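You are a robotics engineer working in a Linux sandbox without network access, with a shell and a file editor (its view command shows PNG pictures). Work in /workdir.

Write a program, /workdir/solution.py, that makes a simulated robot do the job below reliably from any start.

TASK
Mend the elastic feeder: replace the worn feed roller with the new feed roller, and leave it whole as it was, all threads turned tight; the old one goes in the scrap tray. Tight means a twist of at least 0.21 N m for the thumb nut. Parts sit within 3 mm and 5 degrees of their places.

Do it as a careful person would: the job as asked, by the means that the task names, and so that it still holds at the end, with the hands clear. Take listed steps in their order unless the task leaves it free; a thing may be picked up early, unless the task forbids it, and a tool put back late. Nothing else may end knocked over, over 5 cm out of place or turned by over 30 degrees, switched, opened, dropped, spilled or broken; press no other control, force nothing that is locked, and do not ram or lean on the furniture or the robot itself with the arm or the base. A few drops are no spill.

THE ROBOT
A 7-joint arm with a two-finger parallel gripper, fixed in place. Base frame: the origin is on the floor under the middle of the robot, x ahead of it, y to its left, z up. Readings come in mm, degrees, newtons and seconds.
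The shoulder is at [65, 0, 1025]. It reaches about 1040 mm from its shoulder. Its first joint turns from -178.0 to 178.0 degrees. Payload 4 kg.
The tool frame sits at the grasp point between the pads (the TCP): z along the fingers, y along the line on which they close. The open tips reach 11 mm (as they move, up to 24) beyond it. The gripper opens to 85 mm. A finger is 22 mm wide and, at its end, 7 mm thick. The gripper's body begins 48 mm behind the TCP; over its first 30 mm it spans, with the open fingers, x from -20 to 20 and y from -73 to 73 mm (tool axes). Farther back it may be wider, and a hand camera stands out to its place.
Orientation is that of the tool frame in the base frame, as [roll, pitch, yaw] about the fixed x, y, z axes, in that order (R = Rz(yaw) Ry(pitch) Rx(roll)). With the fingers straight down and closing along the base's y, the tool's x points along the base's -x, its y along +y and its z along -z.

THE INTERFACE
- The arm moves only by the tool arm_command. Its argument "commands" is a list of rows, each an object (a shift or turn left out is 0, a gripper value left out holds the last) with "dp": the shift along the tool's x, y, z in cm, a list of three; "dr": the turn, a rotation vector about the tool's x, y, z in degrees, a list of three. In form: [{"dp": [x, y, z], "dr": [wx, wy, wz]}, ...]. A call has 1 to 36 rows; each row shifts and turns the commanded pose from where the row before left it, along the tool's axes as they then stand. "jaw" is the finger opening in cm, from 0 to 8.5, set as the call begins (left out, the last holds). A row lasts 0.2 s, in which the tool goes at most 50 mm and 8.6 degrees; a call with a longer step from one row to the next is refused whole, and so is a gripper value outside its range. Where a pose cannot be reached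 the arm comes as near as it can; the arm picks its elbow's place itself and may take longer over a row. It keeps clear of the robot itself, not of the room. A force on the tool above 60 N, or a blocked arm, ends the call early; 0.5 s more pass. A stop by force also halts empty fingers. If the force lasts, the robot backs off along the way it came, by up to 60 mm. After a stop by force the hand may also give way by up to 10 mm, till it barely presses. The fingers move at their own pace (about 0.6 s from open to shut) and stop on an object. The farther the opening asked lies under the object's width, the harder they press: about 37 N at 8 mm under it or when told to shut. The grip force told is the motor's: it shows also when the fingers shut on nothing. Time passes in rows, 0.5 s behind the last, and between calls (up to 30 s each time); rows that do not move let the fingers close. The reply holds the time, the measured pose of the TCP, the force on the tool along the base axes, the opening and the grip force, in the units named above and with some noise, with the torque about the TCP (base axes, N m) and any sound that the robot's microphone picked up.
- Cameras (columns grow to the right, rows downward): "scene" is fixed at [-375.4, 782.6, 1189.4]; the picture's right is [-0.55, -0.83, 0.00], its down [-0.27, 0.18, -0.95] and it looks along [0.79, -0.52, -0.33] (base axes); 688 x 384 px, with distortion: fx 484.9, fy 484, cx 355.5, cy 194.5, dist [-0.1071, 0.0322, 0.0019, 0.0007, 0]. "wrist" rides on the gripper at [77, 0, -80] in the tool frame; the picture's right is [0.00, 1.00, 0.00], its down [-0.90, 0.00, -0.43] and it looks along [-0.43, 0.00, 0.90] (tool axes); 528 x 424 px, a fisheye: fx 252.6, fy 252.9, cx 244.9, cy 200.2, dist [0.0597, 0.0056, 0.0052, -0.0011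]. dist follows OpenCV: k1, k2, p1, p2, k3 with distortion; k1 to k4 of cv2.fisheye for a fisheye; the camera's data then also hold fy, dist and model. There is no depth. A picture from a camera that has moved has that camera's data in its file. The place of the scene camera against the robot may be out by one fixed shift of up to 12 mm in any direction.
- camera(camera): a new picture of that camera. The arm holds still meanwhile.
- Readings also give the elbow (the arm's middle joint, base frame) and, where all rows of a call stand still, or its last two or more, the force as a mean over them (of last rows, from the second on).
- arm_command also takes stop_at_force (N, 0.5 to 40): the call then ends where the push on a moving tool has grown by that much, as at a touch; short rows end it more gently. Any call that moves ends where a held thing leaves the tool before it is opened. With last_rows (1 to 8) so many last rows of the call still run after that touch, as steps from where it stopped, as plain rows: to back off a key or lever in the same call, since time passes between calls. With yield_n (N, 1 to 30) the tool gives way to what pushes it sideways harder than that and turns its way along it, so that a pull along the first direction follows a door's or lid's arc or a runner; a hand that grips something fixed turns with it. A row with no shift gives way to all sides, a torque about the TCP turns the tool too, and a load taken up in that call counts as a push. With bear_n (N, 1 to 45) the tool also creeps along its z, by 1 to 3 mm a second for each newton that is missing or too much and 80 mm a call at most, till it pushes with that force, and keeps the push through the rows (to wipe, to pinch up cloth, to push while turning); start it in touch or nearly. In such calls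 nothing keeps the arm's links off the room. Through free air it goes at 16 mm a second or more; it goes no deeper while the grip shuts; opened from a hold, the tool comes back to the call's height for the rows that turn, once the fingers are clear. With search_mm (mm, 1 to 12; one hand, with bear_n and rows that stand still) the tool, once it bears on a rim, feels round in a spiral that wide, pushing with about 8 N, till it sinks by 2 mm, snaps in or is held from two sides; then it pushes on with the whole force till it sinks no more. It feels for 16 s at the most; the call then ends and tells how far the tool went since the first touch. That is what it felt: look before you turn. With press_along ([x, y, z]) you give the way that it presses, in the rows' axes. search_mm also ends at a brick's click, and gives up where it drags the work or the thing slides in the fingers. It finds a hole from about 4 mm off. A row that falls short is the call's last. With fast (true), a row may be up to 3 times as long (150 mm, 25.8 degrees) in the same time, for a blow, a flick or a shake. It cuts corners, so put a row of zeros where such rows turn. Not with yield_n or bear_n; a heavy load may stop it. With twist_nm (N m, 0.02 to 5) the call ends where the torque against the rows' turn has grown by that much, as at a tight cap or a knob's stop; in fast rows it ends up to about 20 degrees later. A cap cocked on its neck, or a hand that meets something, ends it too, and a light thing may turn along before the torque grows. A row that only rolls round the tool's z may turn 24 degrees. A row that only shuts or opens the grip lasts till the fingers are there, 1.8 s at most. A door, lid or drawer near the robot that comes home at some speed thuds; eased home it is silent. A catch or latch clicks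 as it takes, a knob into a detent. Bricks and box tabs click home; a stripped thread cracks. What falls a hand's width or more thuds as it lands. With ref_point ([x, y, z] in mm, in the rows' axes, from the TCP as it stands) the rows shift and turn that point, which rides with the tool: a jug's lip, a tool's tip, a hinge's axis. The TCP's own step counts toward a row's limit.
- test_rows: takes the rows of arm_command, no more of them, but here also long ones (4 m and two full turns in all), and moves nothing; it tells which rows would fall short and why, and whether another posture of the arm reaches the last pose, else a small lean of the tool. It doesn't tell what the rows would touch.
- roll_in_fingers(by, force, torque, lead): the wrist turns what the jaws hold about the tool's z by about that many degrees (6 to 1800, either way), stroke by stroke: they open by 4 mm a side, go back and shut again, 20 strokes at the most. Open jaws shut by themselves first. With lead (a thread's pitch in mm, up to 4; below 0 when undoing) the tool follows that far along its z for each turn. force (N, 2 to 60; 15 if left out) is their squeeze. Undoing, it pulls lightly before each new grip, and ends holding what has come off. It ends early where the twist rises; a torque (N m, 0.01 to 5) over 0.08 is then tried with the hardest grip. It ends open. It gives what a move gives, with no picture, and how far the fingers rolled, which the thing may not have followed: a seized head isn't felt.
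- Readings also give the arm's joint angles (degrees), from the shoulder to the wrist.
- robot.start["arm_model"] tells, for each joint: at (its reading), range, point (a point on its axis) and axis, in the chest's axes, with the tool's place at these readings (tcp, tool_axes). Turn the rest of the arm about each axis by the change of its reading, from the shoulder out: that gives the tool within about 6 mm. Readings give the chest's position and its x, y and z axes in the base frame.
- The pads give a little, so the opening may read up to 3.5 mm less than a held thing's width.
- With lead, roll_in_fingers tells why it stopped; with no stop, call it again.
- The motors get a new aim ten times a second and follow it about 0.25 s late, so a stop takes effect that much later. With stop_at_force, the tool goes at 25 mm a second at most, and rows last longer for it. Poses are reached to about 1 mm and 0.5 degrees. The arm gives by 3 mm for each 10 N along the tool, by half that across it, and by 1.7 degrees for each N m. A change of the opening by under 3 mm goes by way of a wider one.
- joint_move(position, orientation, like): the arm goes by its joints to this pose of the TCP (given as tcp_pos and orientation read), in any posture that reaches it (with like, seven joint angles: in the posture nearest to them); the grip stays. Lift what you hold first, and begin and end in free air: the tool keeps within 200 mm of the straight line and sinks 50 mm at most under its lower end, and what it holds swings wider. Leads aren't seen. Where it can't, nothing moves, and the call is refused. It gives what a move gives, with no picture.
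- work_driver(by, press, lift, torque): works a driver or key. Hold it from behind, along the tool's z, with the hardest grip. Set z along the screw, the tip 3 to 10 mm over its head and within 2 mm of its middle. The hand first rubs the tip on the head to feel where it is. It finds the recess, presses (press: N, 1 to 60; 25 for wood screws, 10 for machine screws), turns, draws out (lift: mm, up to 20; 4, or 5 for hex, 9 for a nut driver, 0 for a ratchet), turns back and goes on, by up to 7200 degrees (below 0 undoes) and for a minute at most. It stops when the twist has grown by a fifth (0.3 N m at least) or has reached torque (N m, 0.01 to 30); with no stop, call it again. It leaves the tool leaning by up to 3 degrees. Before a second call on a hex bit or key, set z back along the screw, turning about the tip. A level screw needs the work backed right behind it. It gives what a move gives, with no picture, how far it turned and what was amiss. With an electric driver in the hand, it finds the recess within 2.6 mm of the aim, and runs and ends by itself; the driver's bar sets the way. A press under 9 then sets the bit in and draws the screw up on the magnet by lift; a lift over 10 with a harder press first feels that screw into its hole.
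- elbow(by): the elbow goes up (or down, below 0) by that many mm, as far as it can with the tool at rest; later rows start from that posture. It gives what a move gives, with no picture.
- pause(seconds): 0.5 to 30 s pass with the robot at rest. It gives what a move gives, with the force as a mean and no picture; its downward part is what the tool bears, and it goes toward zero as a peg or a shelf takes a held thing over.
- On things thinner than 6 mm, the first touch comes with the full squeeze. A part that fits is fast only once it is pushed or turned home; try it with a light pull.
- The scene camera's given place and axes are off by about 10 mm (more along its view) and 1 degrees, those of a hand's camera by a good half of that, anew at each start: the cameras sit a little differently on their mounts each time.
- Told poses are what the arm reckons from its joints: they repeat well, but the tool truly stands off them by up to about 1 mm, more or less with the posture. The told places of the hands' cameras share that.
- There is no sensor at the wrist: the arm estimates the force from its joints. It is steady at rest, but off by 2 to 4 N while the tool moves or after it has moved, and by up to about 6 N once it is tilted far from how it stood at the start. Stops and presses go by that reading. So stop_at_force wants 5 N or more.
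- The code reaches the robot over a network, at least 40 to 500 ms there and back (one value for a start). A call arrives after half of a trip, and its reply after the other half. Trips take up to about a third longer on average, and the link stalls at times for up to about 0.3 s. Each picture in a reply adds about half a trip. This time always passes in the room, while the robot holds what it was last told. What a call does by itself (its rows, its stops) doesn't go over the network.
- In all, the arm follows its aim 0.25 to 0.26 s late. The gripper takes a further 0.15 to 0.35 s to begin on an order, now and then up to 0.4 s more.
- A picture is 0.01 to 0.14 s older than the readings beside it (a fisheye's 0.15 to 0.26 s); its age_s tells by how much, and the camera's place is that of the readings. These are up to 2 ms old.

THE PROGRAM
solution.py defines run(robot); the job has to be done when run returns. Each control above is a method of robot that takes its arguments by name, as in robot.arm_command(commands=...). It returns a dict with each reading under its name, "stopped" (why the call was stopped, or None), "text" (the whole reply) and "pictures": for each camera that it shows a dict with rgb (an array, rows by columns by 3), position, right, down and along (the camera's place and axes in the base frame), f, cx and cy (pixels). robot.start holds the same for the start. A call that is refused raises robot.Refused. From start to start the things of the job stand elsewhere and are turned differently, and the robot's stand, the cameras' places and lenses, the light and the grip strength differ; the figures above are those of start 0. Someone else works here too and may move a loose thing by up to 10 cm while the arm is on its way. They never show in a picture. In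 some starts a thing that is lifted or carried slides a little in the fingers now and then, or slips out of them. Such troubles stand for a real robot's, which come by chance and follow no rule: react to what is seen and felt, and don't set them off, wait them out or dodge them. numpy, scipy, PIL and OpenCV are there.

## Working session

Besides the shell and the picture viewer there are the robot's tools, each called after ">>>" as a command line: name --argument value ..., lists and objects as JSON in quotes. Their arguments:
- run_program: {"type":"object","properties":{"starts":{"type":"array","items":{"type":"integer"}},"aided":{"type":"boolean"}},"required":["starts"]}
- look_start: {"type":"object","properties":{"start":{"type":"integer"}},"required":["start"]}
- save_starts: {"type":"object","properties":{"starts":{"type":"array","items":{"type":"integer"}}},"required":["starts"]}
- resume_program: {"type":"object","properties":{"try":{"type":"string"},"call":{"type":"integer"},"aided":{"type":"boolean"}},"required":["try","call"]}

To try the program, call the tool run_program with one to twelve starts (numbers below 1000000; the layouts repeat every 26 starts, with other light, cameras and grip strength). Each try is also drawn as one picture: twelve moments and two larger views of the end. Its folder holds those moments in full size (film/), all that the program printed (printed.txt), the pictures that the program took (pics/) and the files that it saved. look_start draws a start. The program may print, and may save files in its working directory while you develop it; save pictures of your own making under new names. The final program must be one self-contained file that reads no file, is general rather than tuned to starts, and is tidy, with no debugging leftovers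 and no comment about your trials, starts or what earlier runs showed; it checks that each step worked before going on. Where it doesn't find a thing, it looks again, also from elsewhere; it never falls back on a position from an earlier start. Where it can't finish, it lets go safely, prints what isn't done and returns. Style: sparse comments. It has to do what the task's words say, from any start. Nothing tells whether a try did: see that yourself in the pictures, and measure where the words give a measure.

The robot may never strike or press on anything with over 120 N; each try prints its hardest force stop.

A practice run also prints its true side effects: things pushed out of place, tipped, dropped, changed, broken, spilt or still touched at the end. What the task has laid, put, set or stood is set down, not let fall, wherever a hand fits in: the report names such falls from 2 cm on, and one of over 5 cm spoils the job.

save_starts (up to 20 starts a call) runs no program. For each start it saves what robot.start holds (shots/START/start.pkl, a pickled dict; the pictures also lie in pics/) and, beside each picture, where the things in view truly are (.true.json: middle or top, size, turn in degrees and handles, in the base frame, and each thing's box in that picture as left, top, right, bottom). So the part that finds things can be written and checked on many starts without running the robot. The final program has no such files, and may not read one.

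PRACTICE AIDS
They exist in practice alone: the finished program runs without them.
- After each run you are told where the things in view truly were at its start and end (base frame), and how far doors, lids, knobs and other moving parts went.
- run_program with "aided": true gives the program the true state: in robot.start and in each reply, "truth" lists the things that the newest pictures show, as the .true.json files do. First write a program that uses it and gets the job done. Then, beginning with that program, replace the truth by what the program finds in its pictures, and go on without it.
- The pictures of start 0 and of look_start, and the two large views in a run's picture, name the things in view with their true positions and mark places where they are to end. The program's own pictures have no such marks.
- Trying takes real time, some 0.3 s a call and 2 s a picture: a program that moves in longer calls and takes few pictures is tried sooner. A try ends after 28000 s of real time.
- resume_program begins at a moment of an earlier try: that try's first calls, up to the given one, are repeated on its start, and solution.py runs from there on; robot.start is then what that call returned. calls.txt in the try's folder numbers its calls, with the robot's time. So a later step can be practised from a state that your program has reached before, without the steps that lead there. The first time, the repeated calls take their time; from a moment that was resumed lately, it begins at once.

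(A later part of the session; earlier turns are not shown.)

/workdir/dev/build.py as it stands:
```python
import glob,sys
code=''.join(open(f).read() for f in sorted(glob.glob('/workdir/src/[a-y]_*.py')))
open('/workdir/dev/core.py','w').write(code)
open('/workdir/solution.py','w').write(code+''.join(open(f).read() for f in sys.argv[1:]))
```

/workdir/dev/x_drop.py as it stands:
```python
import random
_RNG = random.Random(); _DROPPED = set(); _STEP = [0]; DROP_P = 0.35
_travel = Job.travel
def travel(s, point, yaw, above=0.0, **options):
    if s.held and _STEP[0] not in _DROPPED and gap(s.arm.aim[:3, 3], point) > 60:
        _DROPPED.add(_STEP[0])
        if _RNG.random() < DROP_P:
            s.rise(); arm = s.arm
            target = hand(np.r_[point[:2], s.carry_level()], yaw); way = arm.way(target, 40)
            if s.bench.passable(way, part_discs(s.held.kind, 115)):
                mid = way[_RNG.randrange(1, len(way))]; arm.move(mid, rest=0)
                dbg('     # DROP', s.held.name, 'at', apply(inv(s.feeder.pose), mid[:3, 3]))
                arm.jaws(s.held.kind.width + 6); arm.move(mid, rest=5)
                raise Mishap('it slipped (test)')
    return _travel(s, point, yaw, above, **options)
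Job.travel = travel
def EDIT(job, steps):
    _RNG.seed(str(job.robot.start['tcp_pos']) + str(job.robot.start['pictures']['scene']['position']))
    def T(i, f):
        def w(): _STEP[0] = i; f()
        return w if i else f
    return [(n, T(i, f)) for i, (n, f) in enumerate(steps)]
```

>>> run_program --starts '[482,509,536,563,590,617,644,671,698,725,752,779]' --aided false

```text
start 482: the program ran to its end; ended at 1190 s after 464 calls; force stops 0; side effects: none; picture: runs/075_start482/film.png
truly, at the start (base frame, mm): elastic feeder base middle [678.0, -82.0, 754.0], turned -80.0 degrees; feed roller middle [428.0, -271.0, 719.0], turned -102.0 degrees; pinch roller middle [681.0, -102.0, 735.0], turned -80.0 degrees; bearing plate middle [678.0, -82.0, 758.0], turned -80.0 degrees; top plate middle [678.0, -82.0, 781.0], turned -80.0 degrees; hand wheel middle [674.0, -62.0, 794.0], turned -80.0 degrees; thumb nut middle [665.0, -5.0, 792.0], turned -80.0 degrees; thumb nut middle [691.0, -159.0, 792.0], turned -80.0 degrees; worn feed roller middle [674.0, -62.0, 735.0], turned -80.0 degrees; scrap top [315.0, -328.0, 708.0], turned 153.0 degrees; scrap tray middle [315.0, -328.0, 720.0], turned 153.0 degrees
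truly, at the end (base frame, mm): elastic feeder base middle [677.0, -82.0, 754.0], turned -80.0 degrees; feed roller middle [673.0, -62.0, 735.0], turned 171.0 degrees; pinch roller middle [681.0, -102.0, 735.0], turned -80.0 degrees; bearing plate middle [677.0, -82.0, 758.0], turned -80.0 degrees; top plate middle [678.0, -82.0, 781.0], turned -80.0 degrees; hand wheel middle [673.0, -62.0, 794.0], turned -80.0 degrees; thumb nut middle [663.0, -5.0, 792.0], turned -108.0 degrees; thumb nut middle [691.0, -159.0, 792.0], turned 110.0 degrees; worn feed roller middle [312.0, -327.0, 723.0], turned -50.0 degrees; scrap top [315.0, -328.0, 708.0], turned 153.0 degrees; iron plug middle [820.0, 85.0, 725.0], turned 45.0 degrees; poly mailer middle [868.0, -331.0, 734.0], its own corners [[810.0, -565.0, 733.0], [1106.0, -296.0, 735.0], [926.0, -97.0, 733.0], [631.0, -366.0, 733.0]], 100% lying open; banded mailer bundle middle [870.0, -332.0, 718.0], turned 41.0 degrees
thumb nut: it slipped from the fingers; trying again
new feed roller: it slipped from the fingers; trying again
new feed roller: the fingers did not close on it; trying again
bearing plate: it slipped from the fingers; trying again
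The feeder is mended.

start 509: the program ran to its end; ended at 1053 s after 376 calls; force stops 0; side effects: none; picture: runs/075_start509/film.png
truly, at the start (base frame, mm): elastic feeder base middle [490.0, 331.0, 754.0], turned -92.0 degrees; feed roller middle [437.0, 148.0, 719.0], turned -106.0 degrees; pinch roller middle [489.0, 310.0, 735.0], turned -92.0 degrees; bearing plate middle [490.0, 331.0, 758.0], turned -92.0 degrees; gear middle [490.0, 351.0, 768.0], turned -92.0 degrees; gear middle [489.0, 310.0, 768.0], turned -85.0 degrees; top plate middle [490.0, 331.0, 781.0], turned -92.0 degrees; hand wheel middle [490.0, 351.0, 794.0], turned -92.0 degrees; thumb nut middle [493.0, 409.0, 792.0], turned -92.0 degrees; thumb nut middle [486.0, 253.0, 792.0], turned -92.0 degrees; worn feed roller middle [490.0, 351.0, 735.0], turned -92.0 degrees; scrap top [510.0, 40.0, 708.0], turned -90.0 degrees
truly, at the end (base frame, mm): elastic feeder base middle [489.0, 331.0, 754.0], turned -92.0 degrees; feed roller middle [490.0, 351.0, 735.0], turned 13.0 degrees; pinch roller middle [488.0, 310.0, 735.0], turned -92.0 degrees; bearing plate middle [490.0, 330.0, 758.0], turned -92.0 degrees; top plate middle [490.0, 331.0, 781.0], turned -92.0 degrees; hand wheel middle [490.0, 352.0, 794.0], turned -92.0 degrees; thumb nut middle [493.0, 409.0, 792.0], turned -31.0 degrees; thumb nut middle [486.0, 253.0, 792.0], turned -62.0 degrees; worn feed roller middle [510.0, 41.0, 723.0], turned 177.0 degrees; scrap top [510.0, 40.0, 708.0], turned -90.0 degrees; scrap tray middle [510.0, 40.0, 720.0], turned -90.0 degrees; poly mailer middle [798.0, 480.0, 734.0], its own corners [[922.0, 274.0, 733.0], [940.0, 673.0, 735.0], [673.0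, 687.0, 733.0], [655.0, 287.0, 733.0]], 100% lying open; banded mailer bundle middle [800.0, 480.0, 718.0], turned 86.0 degrees
top plate: it slipped from the fingers; trying again
top plate: it slipped from the fingers; trying again
The feeder is mended.

start 536: the program ran to its end; ended at 983 s after 366 calls; force stops 0; side effects: none; picture: runs/075_start536/film.png
truly, at the start (base frame, mm): elastic feeder base middle [658.0, -227.0, 754.0], turned -165.0 degrees; feed roller middle [554.0, -390.0, 719.0], turned -110.0 degrees; pinch roller middle [638.0, -232.0, 735.0], turned -165.0 degrees; bearing plate middle [658.0, -227.0, 758.0], turned -165.0 degrees; gear middle [678.0, -221.0, 768.0], turned -165.0 degrees; gear middle [638.0, -232.0, 768.0], turned -157.0 degrees; top plate middle [658.0, -227.0, 781.0], turned -165.0 degrees; hand wheel middle [678.0, -221.0, 794.0], turned -165.0 degrees; thumb nut middle [733.0, -206.0, 792.0], turned -165.0 degrees; thumb nut middle [583.0, -248.0, 792.0], turned -165.0 degrees; worn feed roller middle [678.0, -221.0, 735.0], turned -165.0 degrees; scrap top [398.0, -247.0, 708.0], turned -52.0 degrees; leaflet middle [276.0, -563.0, 837.0], turned -124.0 degrees; scrap tray middle [398.0, -247.0, 720.0], turned -52.0 degrees
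truly, at the end (base frame, mm): elastic feeder base middle [658.0, -227.0, 754.0], turned -165.0 degrees; feed roller middle [678.0, -221.0, 735.0], turned -51.0 degrees; pinch roller middle [638.0, -232.0, 735.0], turned -165.0 degrees; bearing plate middle [658.0, -227.0, 758.0], turned -164.0 degrees; gear middle [678.0, -221.0, 768.0], turned -165.0 degrees; gear middle [639.0, -232.0, 768.0], turned -157.0 degrees; top plate middle [658.0, -227.0, 781.0], turned -165.0 degrees; hand wheel middle [677.0, -221.0, 794.0], turned -165.0 degrees; thumb nut middle [733.0, -206.0, 792.0], turned -72.0 degrees; thumb nut middle [583.0, -247.0, 792.0], turned -105.0 degrees; worn feed roller middle [400.0, -246.0, 723.0], turned 151.0 degrees; scrap top [398.0, -247.0, 708.0], turned -52.0 degrees; poly mailer middle [939.0, -331.0, 734.0], its own corners [[881.0, -565.0, 733.0], [1176.0, -296.0, 735.0], [997.0, -97.0, 733.0], [702.0, -366.0, 733.0]], 100% lying open; scrap tray middle [398.0, -247.0, 720.0], turned -52.0 degrees; banded mailer bundle middle [940.0, -332.0, 718.0], turned 41.0 degrees; iron plug middle [891.0, 85.0, 725.0], turned 45.0 degrees
The feeder is mended.

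start 563: the program ran to its end; ended at 1165 s after 424 calls; force stops 0; side effects: none; picture: runs/075_start563/film.png
truly, at the start (base frame, mm): elastic feeder base middle [434.0, 247.0, 754.0], turned -101.0 degrees; feed roller middle [278.0, 255.0, 719.0], turned 154.0 degrees; pinch roller middle [430.0, 227.0, 735.0], turned -101.0 degrees; bearing plate middle [434.0, 247.0, 758.0], turned -101.0 degrees; gear middle [438.0, 267.0, 768.0], turned -101.0 degrees; gear middle [430.0, 227.0, 768.0], turned -94.0 degrees; top plate middle [434.0, 247.0, 781.0], turned -101.0 degrees; hand wheel middle [438.0, 267.0, 794.0], turned -101.0 degrees; thumb nut middle [450.0, 324.0, 792.0], turned -101.0 degrees; thumb nut middle [419.0, 171.0, 792.0], turned -101.0 degrees; worn feed roller middle [438.0, 267.0, 735.0], turned -101.0 degrees; scrap top [349.0, 31.0, 708.0], turned -141.0 degrees; scrap tray middle [349.0, 31.0, 720.0], turned -141.0 degrees
truly, at the end (base frame, mm): elastic feeder base middle [434.0, 247.0, 754.0], turned -102.0 degrees; feed roller middle [438.0, 267.0, 735.0], turned -177.0 degrees; pinch roller middle [429.0, 227.0, 735.0], turned -102.0 degrees; bearing plate middle [434.0, 247.0, 758.0], turned -102.0 degrees; gear middle [438.0, 267.0, 768.0], turned -102.0 degrees; gear middle [429.0, 227.0, 768.0], turned -94.0 degrees; top plate middle [433.0, 247.0, 781.0], turned -102.0 degrees; hand wheel middle [438.0, 267.0, 794.0], turned -102.0 degrees; thumb nut middle [449.0, 323.0, 792.0], turned -22.0 degrees; thumb nut middle [418.0, 171.0, 792.0], turned -53.0 degrees; worn feed roller middle [348.0, 32.0, 723.0], turned 169.0 degrees; scrap top [349.0, 31.0, 708.0], turned -141.0 degrees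; scrap tray middle [349.0, 31.0, 720.0], turned -141.0 degrees; poly mailer middle [698.0, 430.0, 734.0], its own corners [[822.0, 224.0, 733.0], [841.0, 623.0, 735.0], [573.0, 637.0, 733.0], [555.0, 237.0, 733.0]], 100% lying open; banded mailer bundle middle [700.0, 430.0, 718.0], turned 86.0 degrees
bearing plate: it slipped from the fingers; trying again
The feeder is mended.

start 590: the program ran to its end; ended at 1057 s after 350 calls; force stops 0; side effects: none; picture: runs/075_start590/film.png
truly, at the start (base frame, mm): elastic feeder base middle [358.0, -588.0, 754.0], turned -157.0 degrees; feed roller middle [49.0, -482.0, 719.0], turned 43.0 degrees; pinch roller middle [339.0, -596.0, 735.0], turned -157.0 degrees; bearing plate middle [358.0, -588.0, 758.0], turned -157.0 degrees; top plate middle [358.0, -588.0, 781.0], turned -157.0 degrees; hand wheel middle [376.0, -580.0, 794.0], turned -157.0 degrees; thumb nut middle [429.0, -557.0, 792.0], turned -157.0 degrees; thumb nut middle [286.0, -618.0, 792.0], turned -157.0 degrees; worn feed roller middle [376.0, -580.0, 735.0], turned -157.0 degrees; scrap top [91.0, -602.0, 708.0], turned -10.0 degrees
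truly, at the end (base frame, mm): elastic feeder base middle [358.0, -588.0, 754.0], turned -157.0 degrees; feed roller middle [376.0, -579.0, 735.0], turned 134.0 degrees; pinch roller middle [339.0, -596.0, 735.0], turned -157.0 degrees; bearing plate middle [357.0, -587.0, 758.0], turned -157.0 degrees; top plate middle [358.0, -588.0, 781.0], turned -157.0 degrees; hand wheel middle [377.0, -580.0, 794.0], turned -157.0 degrees; thumb nut middle [429.0, -557.0, 792.0], turned -37.0 degrees; thumb nut middle [286.0, -618.0, 792.0], turned -48.0 degrees; worn feed roller middle [92.0, -602.0, 723.0], turned 98.0 degrees; scrap top [91.0, -602.0, 708.0], turned -10.0 degrees; iron plug middle [640.0, -570.0, 725.0], turned 0.0 degrees; scrap tray middle [91.0, -602.0, 720.0], turned -10.0 degrees; poly mailer middle [380.0, -898.0, 734.0], its own corners [[173.0, -1022.0, 733.0], [573.0, -1041.0, 735.0], [587.0, -774.0, 733.0], [187.0, -755.0, 733.0]], 100% lying open; banded mailer bundle middle [380.0, -900.0, 718.0], turned -4.0 degrees
The feeder is mended.

start 617: the program ran to its end; ended at 1104 s after 434 calls; force stops 0; side effects: none; picture: runs/075_start617/film.png
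truly, at the start (base frame, mm): elastic feeder base middle [442.0, -484.0, 754.0], turned -73.0 degrees; feed roller middle [310.0, -515.0, 719.0], turned 98.0 degrees; pinch roller middle [449.0, -503.0, 735.0], turned -73.0 degrees; bearing plate middle [442.0, -484.0, 758.0], turned -73.0 degrees; top plate middle [442.0, -484.0, 781.0], turned -73.0 degrees; hand wheel middle [436.0, -464.0, 794.0], turned -73.0 degrees; thumb nut middle [419.0, -409.0, 792.0], turned -73.0 degrees; thumb nut middle [466.0, -558.0, 792.0], turned -73.0 degrees; worn feed roller middle [436.0, -464.0, 735.0], turned -73.0 degrees; scrap top [269.0, -713.0, 708.0], turned -8.0 degrees; iron plug middle [370.0, -60.0, 725.0], turned 90.0 degrees
truly, at the end (base frame, mm): elastic feeder base middle [442.0, -484.0, 754.0], turned -72.0 degrees; feed roller middle [436.0, -464.0, 735.0], turned 105.0 degrees; pinch roller middle [449.0, -504.0, 735.0], turned -72.0 degrees; bearing plate middle [442.0, -484.0, 758.0], turned -72.0 degrees; top plate middle [443.0, -484.0, 781.0], turned -72.0 degrees; hand wheel middle [437.0, -465.0, 794.0], turned -93.0 degrees; thumb nut middle [419.0, -410.0, 792.0], turned -53.0 degrees; thumb nut middle [466.0, -558.0, 792.0], turned -56.0 degrees; worn feed roller middle [271.0, -713.0, 723.0], turned -73.0 degrees; scrap top [269.0, -713.0, 708.0], turned -8.0 degrees; poly mailer middle [698.0, -320.0, 734.0], its own corners [[823.0, -526.0, 733.0], [841.0, -127.0, 735.0], [574.0, -113.0, 733.0], [555.0, -513.0, 733.0]], 100% lying open; banded mailer bundle middle [700.0, -320.0, 718.0], turned 86.0 degrees; scrap tray middle [269.0, -713.0, 720.0], turned -8.0 degrees
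new feed roller: the fingers did not close on it; trying again
hand wheel: it slipped from the fingers; trying again
The feeder is mended.

start 644: the program ran to its end; ended at 1011 s after 381 calls; force stops 0; side effects: none; picture: runs/075_start644/film.png
truly, at the start (base frame, mm): elastic feeder base middle [629.0, -57.0, 754.0], turned -120.0 degrees; feed roller middle [431.0, -111.0, 719.0], turned -90.0 degrees; pinch roller middle [619.0, -75.0, 735.0], turned -120.0 degrees; bearing plate middle [629.0, -57.0, 758.0], turned -120.0 degrees; top plate middle [629.0, -57.0, 781.0], turned -120.0 degrees; hand wheel middle [640.0, -39.0, 794.0], turned -120.0 degrees; thumb nut middle [668.0, 10.0, 792.0], turned -120.0 degrees; thumb nut middle [590.0, -125.0, 792.0], turned -120.0 degrees; worn feed roller middle [640.0, -39.0, 735.0], turned -120.0 degrees; scrap top [424.0, -297.0, 708.0], turned -135.0 degrees; scrap tray middle [424.0, -297.0, 720.0], turned -135.0 degrees
truly, at the end (base frame, mm): elastic feeder base middle [629.0, -57.0, 754.0], turned -120.0 degrees; feed roller middle [639.0, -39.0, 735.0], turned 2.0 degrees; pinch roller middle [619.0, -75.0, 735.0], turned -120.0 degrees; bearing plate middle [630.0, -57.0, 758.0], turned -120.0 degrees; top plate middle [630.0, -57.0, 781.0], turned -120.0 degrees; hand wheel middle [639.0, -39.0, 794.0], turned -120.0 degrees; thumb nut middle [668.0, 10.0, 792.0], turned -41.0 degrees; thumb nut middle [590.0, -125.0, 792.0], turned -64.0 degrees; worn feed roller middle [426.0, -298.0, 723.0], turned 135.0 degrees; scrap top [424.0, -297.0, 708.0], turned -135.0 degrees; poly mailer middle [939.0, -190.0, 734.0], its own corners [[881.0, -424.0, 733.0],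 [1176.0, -154.0, 735.0], [997.0, 44.0, 733.0], [702.0, -225.0, 733.0]], 100% lying open; banded mailer bundle middle [940.0, -191.0, 718.0], turned 41.0 degrees; scrap tray middle [424.0, -297.0, 720.0], turned -135.0 degrees; iron plug middle [891.0, 226.0, 725.0], turned 45.0 degrees
new feed roller: the fingers did not close on it; trying again
The feeder is mended.

start 671: the program ran to its end; ended at 1024 s after 349 calls; force stops 0; side effects: none; picture: runs/075_start671/film.png
truly, at the start (base frame, mm): elastic feeder base middle [672.0, -57.0, 754.0], turned -111.0 degrees; feed roller middle [494.0, -135.0, 719.0], turned 114.0 degrees; pinch roller middle [664.0, -76.0, 735.0], turned -111.0 degrees; bearing plate middle [672.0, -57.0, 758.0], turned -111.0 degrees; top plate middle [672.0, -57.0, 781.0], turned -111.0 degrees; hand wheel middle [679.0, -37.0, 794.0], turned -111.0 degrees; thumb nut middle [699.0, 16.0, 792.0], turned -111.0 degrees; thumb nut middle [644.0, -129.0, 792.0], turned -111.0 degrees; worn feed roller middle [679.0, -37.0, 735.0], turned -111.0 degrees; scrap top [424.0, -297.0, 708.0], turned -135.0 degrees
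truly, at the end (base frame, mm): elastic feeder base middle [672.0, -57.0, 754.0], turned -111.0 degrees; feed roller middle [679.0, -37.0, 735.0], turned -157.0 degrees; pinch roller middle [664.0, -76.0, 735.0], turned -111.0 degrees; bearing plate middle [672.0, -56.0, 758.0], turned -111.0 degrees; top plate middle [672.0, -57.0, 781.0], turned -111.0 degrees; hand wheel middle [679.0, -37.0, 794.0], turned -111.0 degrees; thumb nut middle [699.0, 16.0, 792.0], turned -17.0 degrees; thumb nut middle [644.0, -129.0, 792.0], turned -35.0 degrees; worn feed roller middle [427.0, -300.0, 723.0], turned 144.0 degrees; scrap top [424.0, -297.0, 708.0], turned -135.0 degrees; poly mailer middle [939.0, -190.0, 734.0], its own corners [[881.0, -424.0, 733.0], [1176.0, -154.0, 735.0], [997.0, 44.0, 733.0], [702.0, -225.0, 733.0]], 100% lying open; banded mailer bundle middle [940.0, -191.0, 718.0], turned 41.0 degrees; iron plug middle [891.0, 226.0, 725.0], turned 45.0 degrees; scrap tray middle [424.0, -297.0, 720.0], turned -135.0 degrees
The feeder is mended.

start 698: the program ran to its end; ended at 1078 s after 394 calls; force stops 0; side effects: none; picture: runs/075_start698/film.png
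truly, at the start (base frame, mm): elastic feeder base middle [177.0, -660.0, 754.0], turned -178.0 degrees; feed roller middle [-11.0, -426.0, 719.0], turned -131.0 degrees; pinch roller middle [156.0, -661.0, 735.0], turned -178.0 degrees; bearing plate middle [177.0, -660.0, 758.0], turned -178.0 degrees; top plate middle [177.0, -660.0, 781.0], turned -178.0 degrees; hand wheel middle [197.0, -660.0, 794.0], turned -178.0 degrees; thumb nut middle [255.0, -658.0, 792.0], turned -178.0 degrees; thumb nut middle [99.0, -663.0, 792.0], turned -178.0 degrees; worn feed roller middle [197.0, -660.0, 735.0], turned -178.0 degrees; scrap top [-9.0, -582.0, 708.0], turned -93.0 degrees; scrap tray middle [-9.0, -582.0, 720.0], turned -93.0 degrees
truly, at the end (base frame, mm): elastic feeder base middle [177.0, -660.0, 754.0], turned -178.0 degrees; feed roller middle [197.0, -659.0, 735.0], turned -57.0 degrees; pinch roller middle [156.0, -661.0, 735.0], turned -178.0 degrees; bearing plate middle [177.0, -660.0, 758.0], turned -178.0 degrees; top plate middle [177.0, -661.0, 781.0], turned -178.0 degrees; hand wheel middle [197.0, -660.0, 794.0], turned -178.0 degrees; thumb nut middle [255.0, -658.0, 792.0], turned -61.0 degrees; thumb nut middle [99.0, -662.0, 792.0], turned -59.0 degrees; worn feed roller middle [-10.0, -581.0, 723.0], turned 76.0 degrees; scrap top [-9.0, -582.0, 708.0], turned -93.0 degrees; scrap tray middle [-9.0, -582.0, 720.0], turned -93.0 degrees; poly mailer middle [280.0, -898.0, 734.0], its own corners [[73.0, -1022.0, 733.0], [473.0, -1041.0, 735.0], [487.0, -774.0, 733.0], [87.0, -755.0, 733.0]], 100% lying open; banded mailer bundle middle [280.0, -900.0, 718.0], turned -4.0 degrees; iron plug middle [540.0, -570.0, 725.0], turned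 0.0 degrees
The feeder is mended.

start 725: the program ran to its end; ended at 1052 s after 382 calls; force stops 0; side effects: none; picture: runs/075_start725/film.png
truly, at the start (base frame, mm): elastic feeder base middle [657.0, 1.0, 754.0], turned -98.0 degrees; feed roller middle [454.0, -198.0, 719.0], turned -129.0 degrees; pinch roller middle [654.0, -19.0, 735.0], turned -98.0 degrees; bearing plate middle [657.0, 1.0, 758.0], turned -98.0 degrees; gear middle [659.0, 21.0, 768.0], turned -98.0 degrees; gear middle [654.0, -19.0, 768.0], turned -91.0 degrees; top plate middle [657.0, 1.0, 781.0], turned -98.0 degrees; hand wheel middle [659.0, 21.0, 794.0], turned -98.0 degrees; thumb nut middle [668.0, 78.0, 792.0], turned -98.0 degrees; thumb nut middle [645.0, -76.0, 792.0], turned -98.0 degrees; worn feed roller middle [659.0, 21.0, 735.0], turned -98.0 degrees; scrap top [353.0, -368.0, 708.0], turned -135.0 degrees; scrap tray middle [353.0, -368.0, 720.0], turned -135.0 degrees; leaflet middle [133.0, -595.0, 837.0], turned -133.0 degrees
truly, at the end (base frame, mm): elastic feeder base middle [657.0, 1.0, 754.0], turned -98.0 degrees; feed roller middle [660.0, 21.0, 735.0], turned -9.0 degrees; pinch roller middle [654.0, -19.0, 735.0], turned -98.0 degrees; bearing plate middle [657.0, 1.0, 758.0], turned -98.0 degrees; top plate middle [657.0, 1.0, 781.0], turned -98.0 degrees; hand wheel middle [660.0, 22.0, 794.0], turned -98.0 degrees; thumb nut middle [668.0, 78.0, 792.0], turned -6.0 degrees; thumb nut middle [645.0, -76.0, 792.0], turned 9.0 degrees; worn feed roller middle [353.0, -366.0, 723.0], turned 127.0 degrees; scrap top [353.0, -368.0, 708.0], turned -135.0 degrees; iron plug middle [820.0, 155.0, 725.0], turned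 45.0 degrees; poly mailer middle [868.0, -260.0, 734.0], its own corners [[810.0, -494.0, 733.0], [1105.0, -225.0, 735.0], [926.0, -26.0, 733.0], [631.0, -296.0, 733.0]], 100% lying open; banded mailer bundle middle [870.0, -262.0, 718.0], turned 41.0 degrees
thumb nut: the fingers did not close on it; trying again
The feeder is mended.

start 752: the program ran to its end; ended at 1045 s after 356 calls; force stops 0; side effects: none; picture: runs/075_start752/film.png
truly, at the start (base frame, mm): elastic feeder base middle [661.0, -145.0, 754.0], turned -172.0 degrees; feed roller middle [460.0, -182.0, 719.0], turned -105.0 degrees; pinch roller middle [640.0, -148.0, 735.0], turned -172.0 degrees; bearing plate middle [661.0, -145.0, 758.0], turned -172.0 degrees; gear middle [681.0, -142.0, 768.0], turned -172.0 degrees; gear middle [640.0, -148.0, 768.0], turned -164.0 degrees; top plate middle [661.0, -145.0, 781.0], turned -172.0 degrees; hand wheel middle [681.0, -142.0, 794.0], turned -172.0 degrees; thumb nut middle [738.0, -134.0, 792.0], turned -172.0 degrees; thumb nut middle [583.0, -156.0, 792.0], turned -172.0 degrees; worn feed roller middle [681.0, -142.0, 735.0], turned -172.0 degrees; scrap top [438.0, -342.0, 708.0], turned -63.0 degrees; scrap tray middle [438.0, -342.0, 720.0], turned -63.0 degrees
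truly, at the end (base frame, mm): elastic feeder base middle [661.0, -145.0, 754.0], turned -172.0 degrees; feed roller middle [681.0, -142.0, 735.0], turned -44.0 degrees; pinch roller middle [640.0, -148.0, 735.0], turned -172.0 degrees; bearing plate middle [661.0, -145.0, 758.0], turned -172.0 degrees; gear middle [681.0, -142.0, 768.0], turned -172.0 degrees; gear middle [641.0, -148.0, 768.0], turned -178.0 degrees; top plate middle [660.0, -145.0, 781.0], turned -172.0 degrees; hand wheel middle [681.0, -142.0, 794.0], turned -172.0 degrees; thumb nut middle [738.0, -134.0, 792.0], turned -109.0 degrees; thumb nut middle [583.0, -156.0, 792.0], turned -143.0 degrees; worn feed roller middle [439.0, -342.0, 723.0], turned 143.0 degrees; scrap top [438.0, -342.0, 708.0], turned -63.0 degrees; poly mailer middle [904.0, -296.0, 734.0], its own corners [[846.0, -530.0, 733.0], [1141.0, -260.0, 735.0], [962.0, -62.0, 733.0], [666.0, -331.0, 733.0]], 100% lying open; banded mailer bundle middle [905.0, -297.0, 718.0], turned 41.0 degrees; iron plug middle [856.0, 120.0, 725.0], turned 45.0 degrees; scrap tray middle [438.0, -342.0, 720.0], turned -63.0 degrees
The feeder is mended.

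start 779: the program ran to its end; ended at 1197 s after 451 calls; force stops 0; side effects: none; picture: runs/075_start779/film.png
truly, at the start (base frame, mm): elastic feeder base middle [542.0, 505.0, 754.0], turned -119.0 degrees; feed roller middle [484.0, 98.0, 719.0], turned -49.0 degrees; pinch roller middle [532.0, 488.0, 735.0], turned -119.0 degrees; bearing plate middle [542.0, 505.0, 758.0], turned -119.0 degrees; gear middle [552.0, 523.0, 768.0], turned -119.0 degrees; gear middle [532.0, 488.0, 768.0], turned -112.0 degrees; top plate middle [542.0, 505.0, 781.0], turned -119.0 degrees; hand wheel middle [552.0, 523.0, 794.0], turned -119.0 degrees; thumb nut middle [580.0, 573.0, 792.0], turned -119.0 degrees; thumb nut middle [504.0, 437.0, 792.0], turned -119.0 degrees; worn feed roller middle [552.0, 523.0, 735.0], turned -119.0 degrees; scrap top [580.0, 260.0, 708.0], turned 96.0 degrees
truly, at the end (base frame, mm): elastic feeder base middle [542.0, 507.0, 754.0], turned -119.0 degrees; feed roller middle [552.0, 524.0, 735.0], turned -145.0 degrees; pinch roller middle [532.0, 489.0, 735.0], turned -118.0 degrees; bearing plate middle [542.0, 507.0, 758.0], turned -119.0 degrees; gear middle [552.0, 524.0, 768.0], turned -122.0 degrees; gear middle [532.0, 488.0, 768.0], turned -113.0 degrees; top plate middle [543.0, 506.0, 781.0], turned -119.0 degrees; hand wheel middle [552.0, 524.0, 794.0], turned -117.0 degrees; thumb nut middle [580.0, 575.0, 792.0], turned -61.0 degrees; thumb nut middle [504.0, 438.0, 792.0], turned -70.0 degrees; worn feed roller middle [580.0, 261.0, 723.0], turned -149.0 degrees; scrap top [580.0, 260.0, 708.0], turned 96.0 degrees; scrap tray middle [580.0, 260.0, 720.0], turned 96.0 degrees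; iron plug middle [570.0, 740.0, 725.0], turned 90.0 degrees; poly mailer middle [898.0, 480.0, 734.0], its own corners [[1022.0, 274.0, 733.0], [1040.0, 673.0, 735.0], [773.0, 687.0, 733.0], [755.0, 287.0, 733.0]], 100% lying open; banded mailer bundle middle [900.0, 480.0, 718.0], turned 86.0 degrees
new feed roller: the fingers did not close on it; trying again
The feeder is mended.
```

View /workdir/runs/075_start482/film.png

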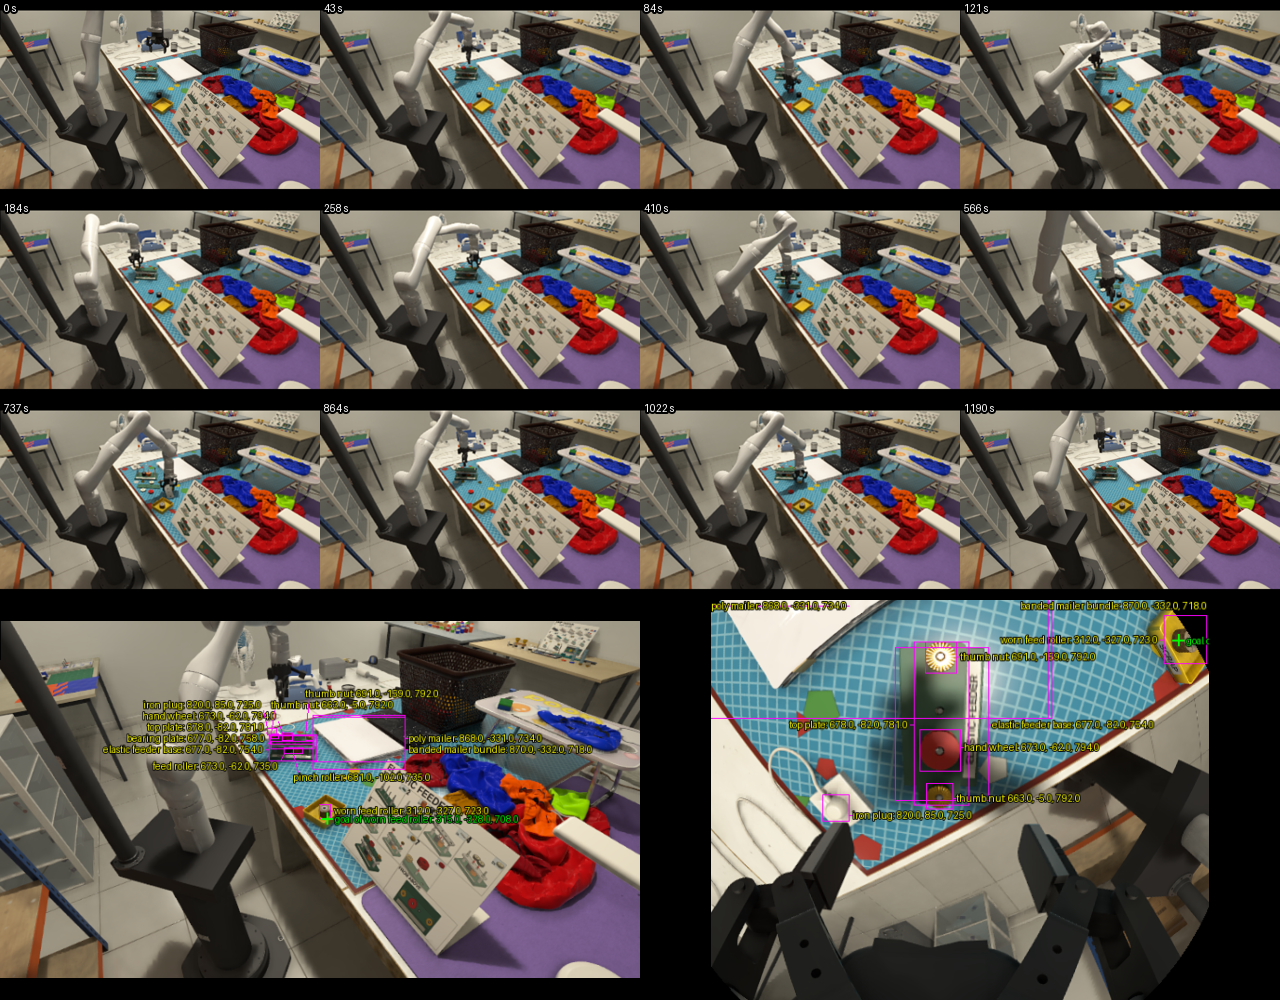

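```bash
cd /workdir; cp solution.py dev/solution_075.py; cp -r src dev/src_075; ls runs/075_start482; head -5 runs/075_start482/calls.txt | cut -c1-200; grep -c . runs/075_start482/calls.txt; grep -h roll_in runs/075_start482/calls.txt | cut -c1-400; cat runs/075_start482/printed.txt
```

```text
calls.txt
film
film.png
pics
printed.txt
solution.py
1 1.4 s arm_command
2 9.0 s joint_move
3 10.3 s arm_command
4 10.4 s camera
5 12.5 s joint_move
464
409 1004.7 s roll_in_fingers
445 1156.2 s roll_in_fingers
thumb nut: it slipped from the fingers; trying again
new feed roller: it slipped from the fingers; trying again
new feed roller: the fingers did not close on it; trying again
bearing plate: it slipped from the fingers; trying again
The feeder is mended.
```

```bash
cd /workdir; python dev/build.py dev/harness.py dev/x_drop.py
```

```text
(no output)
```

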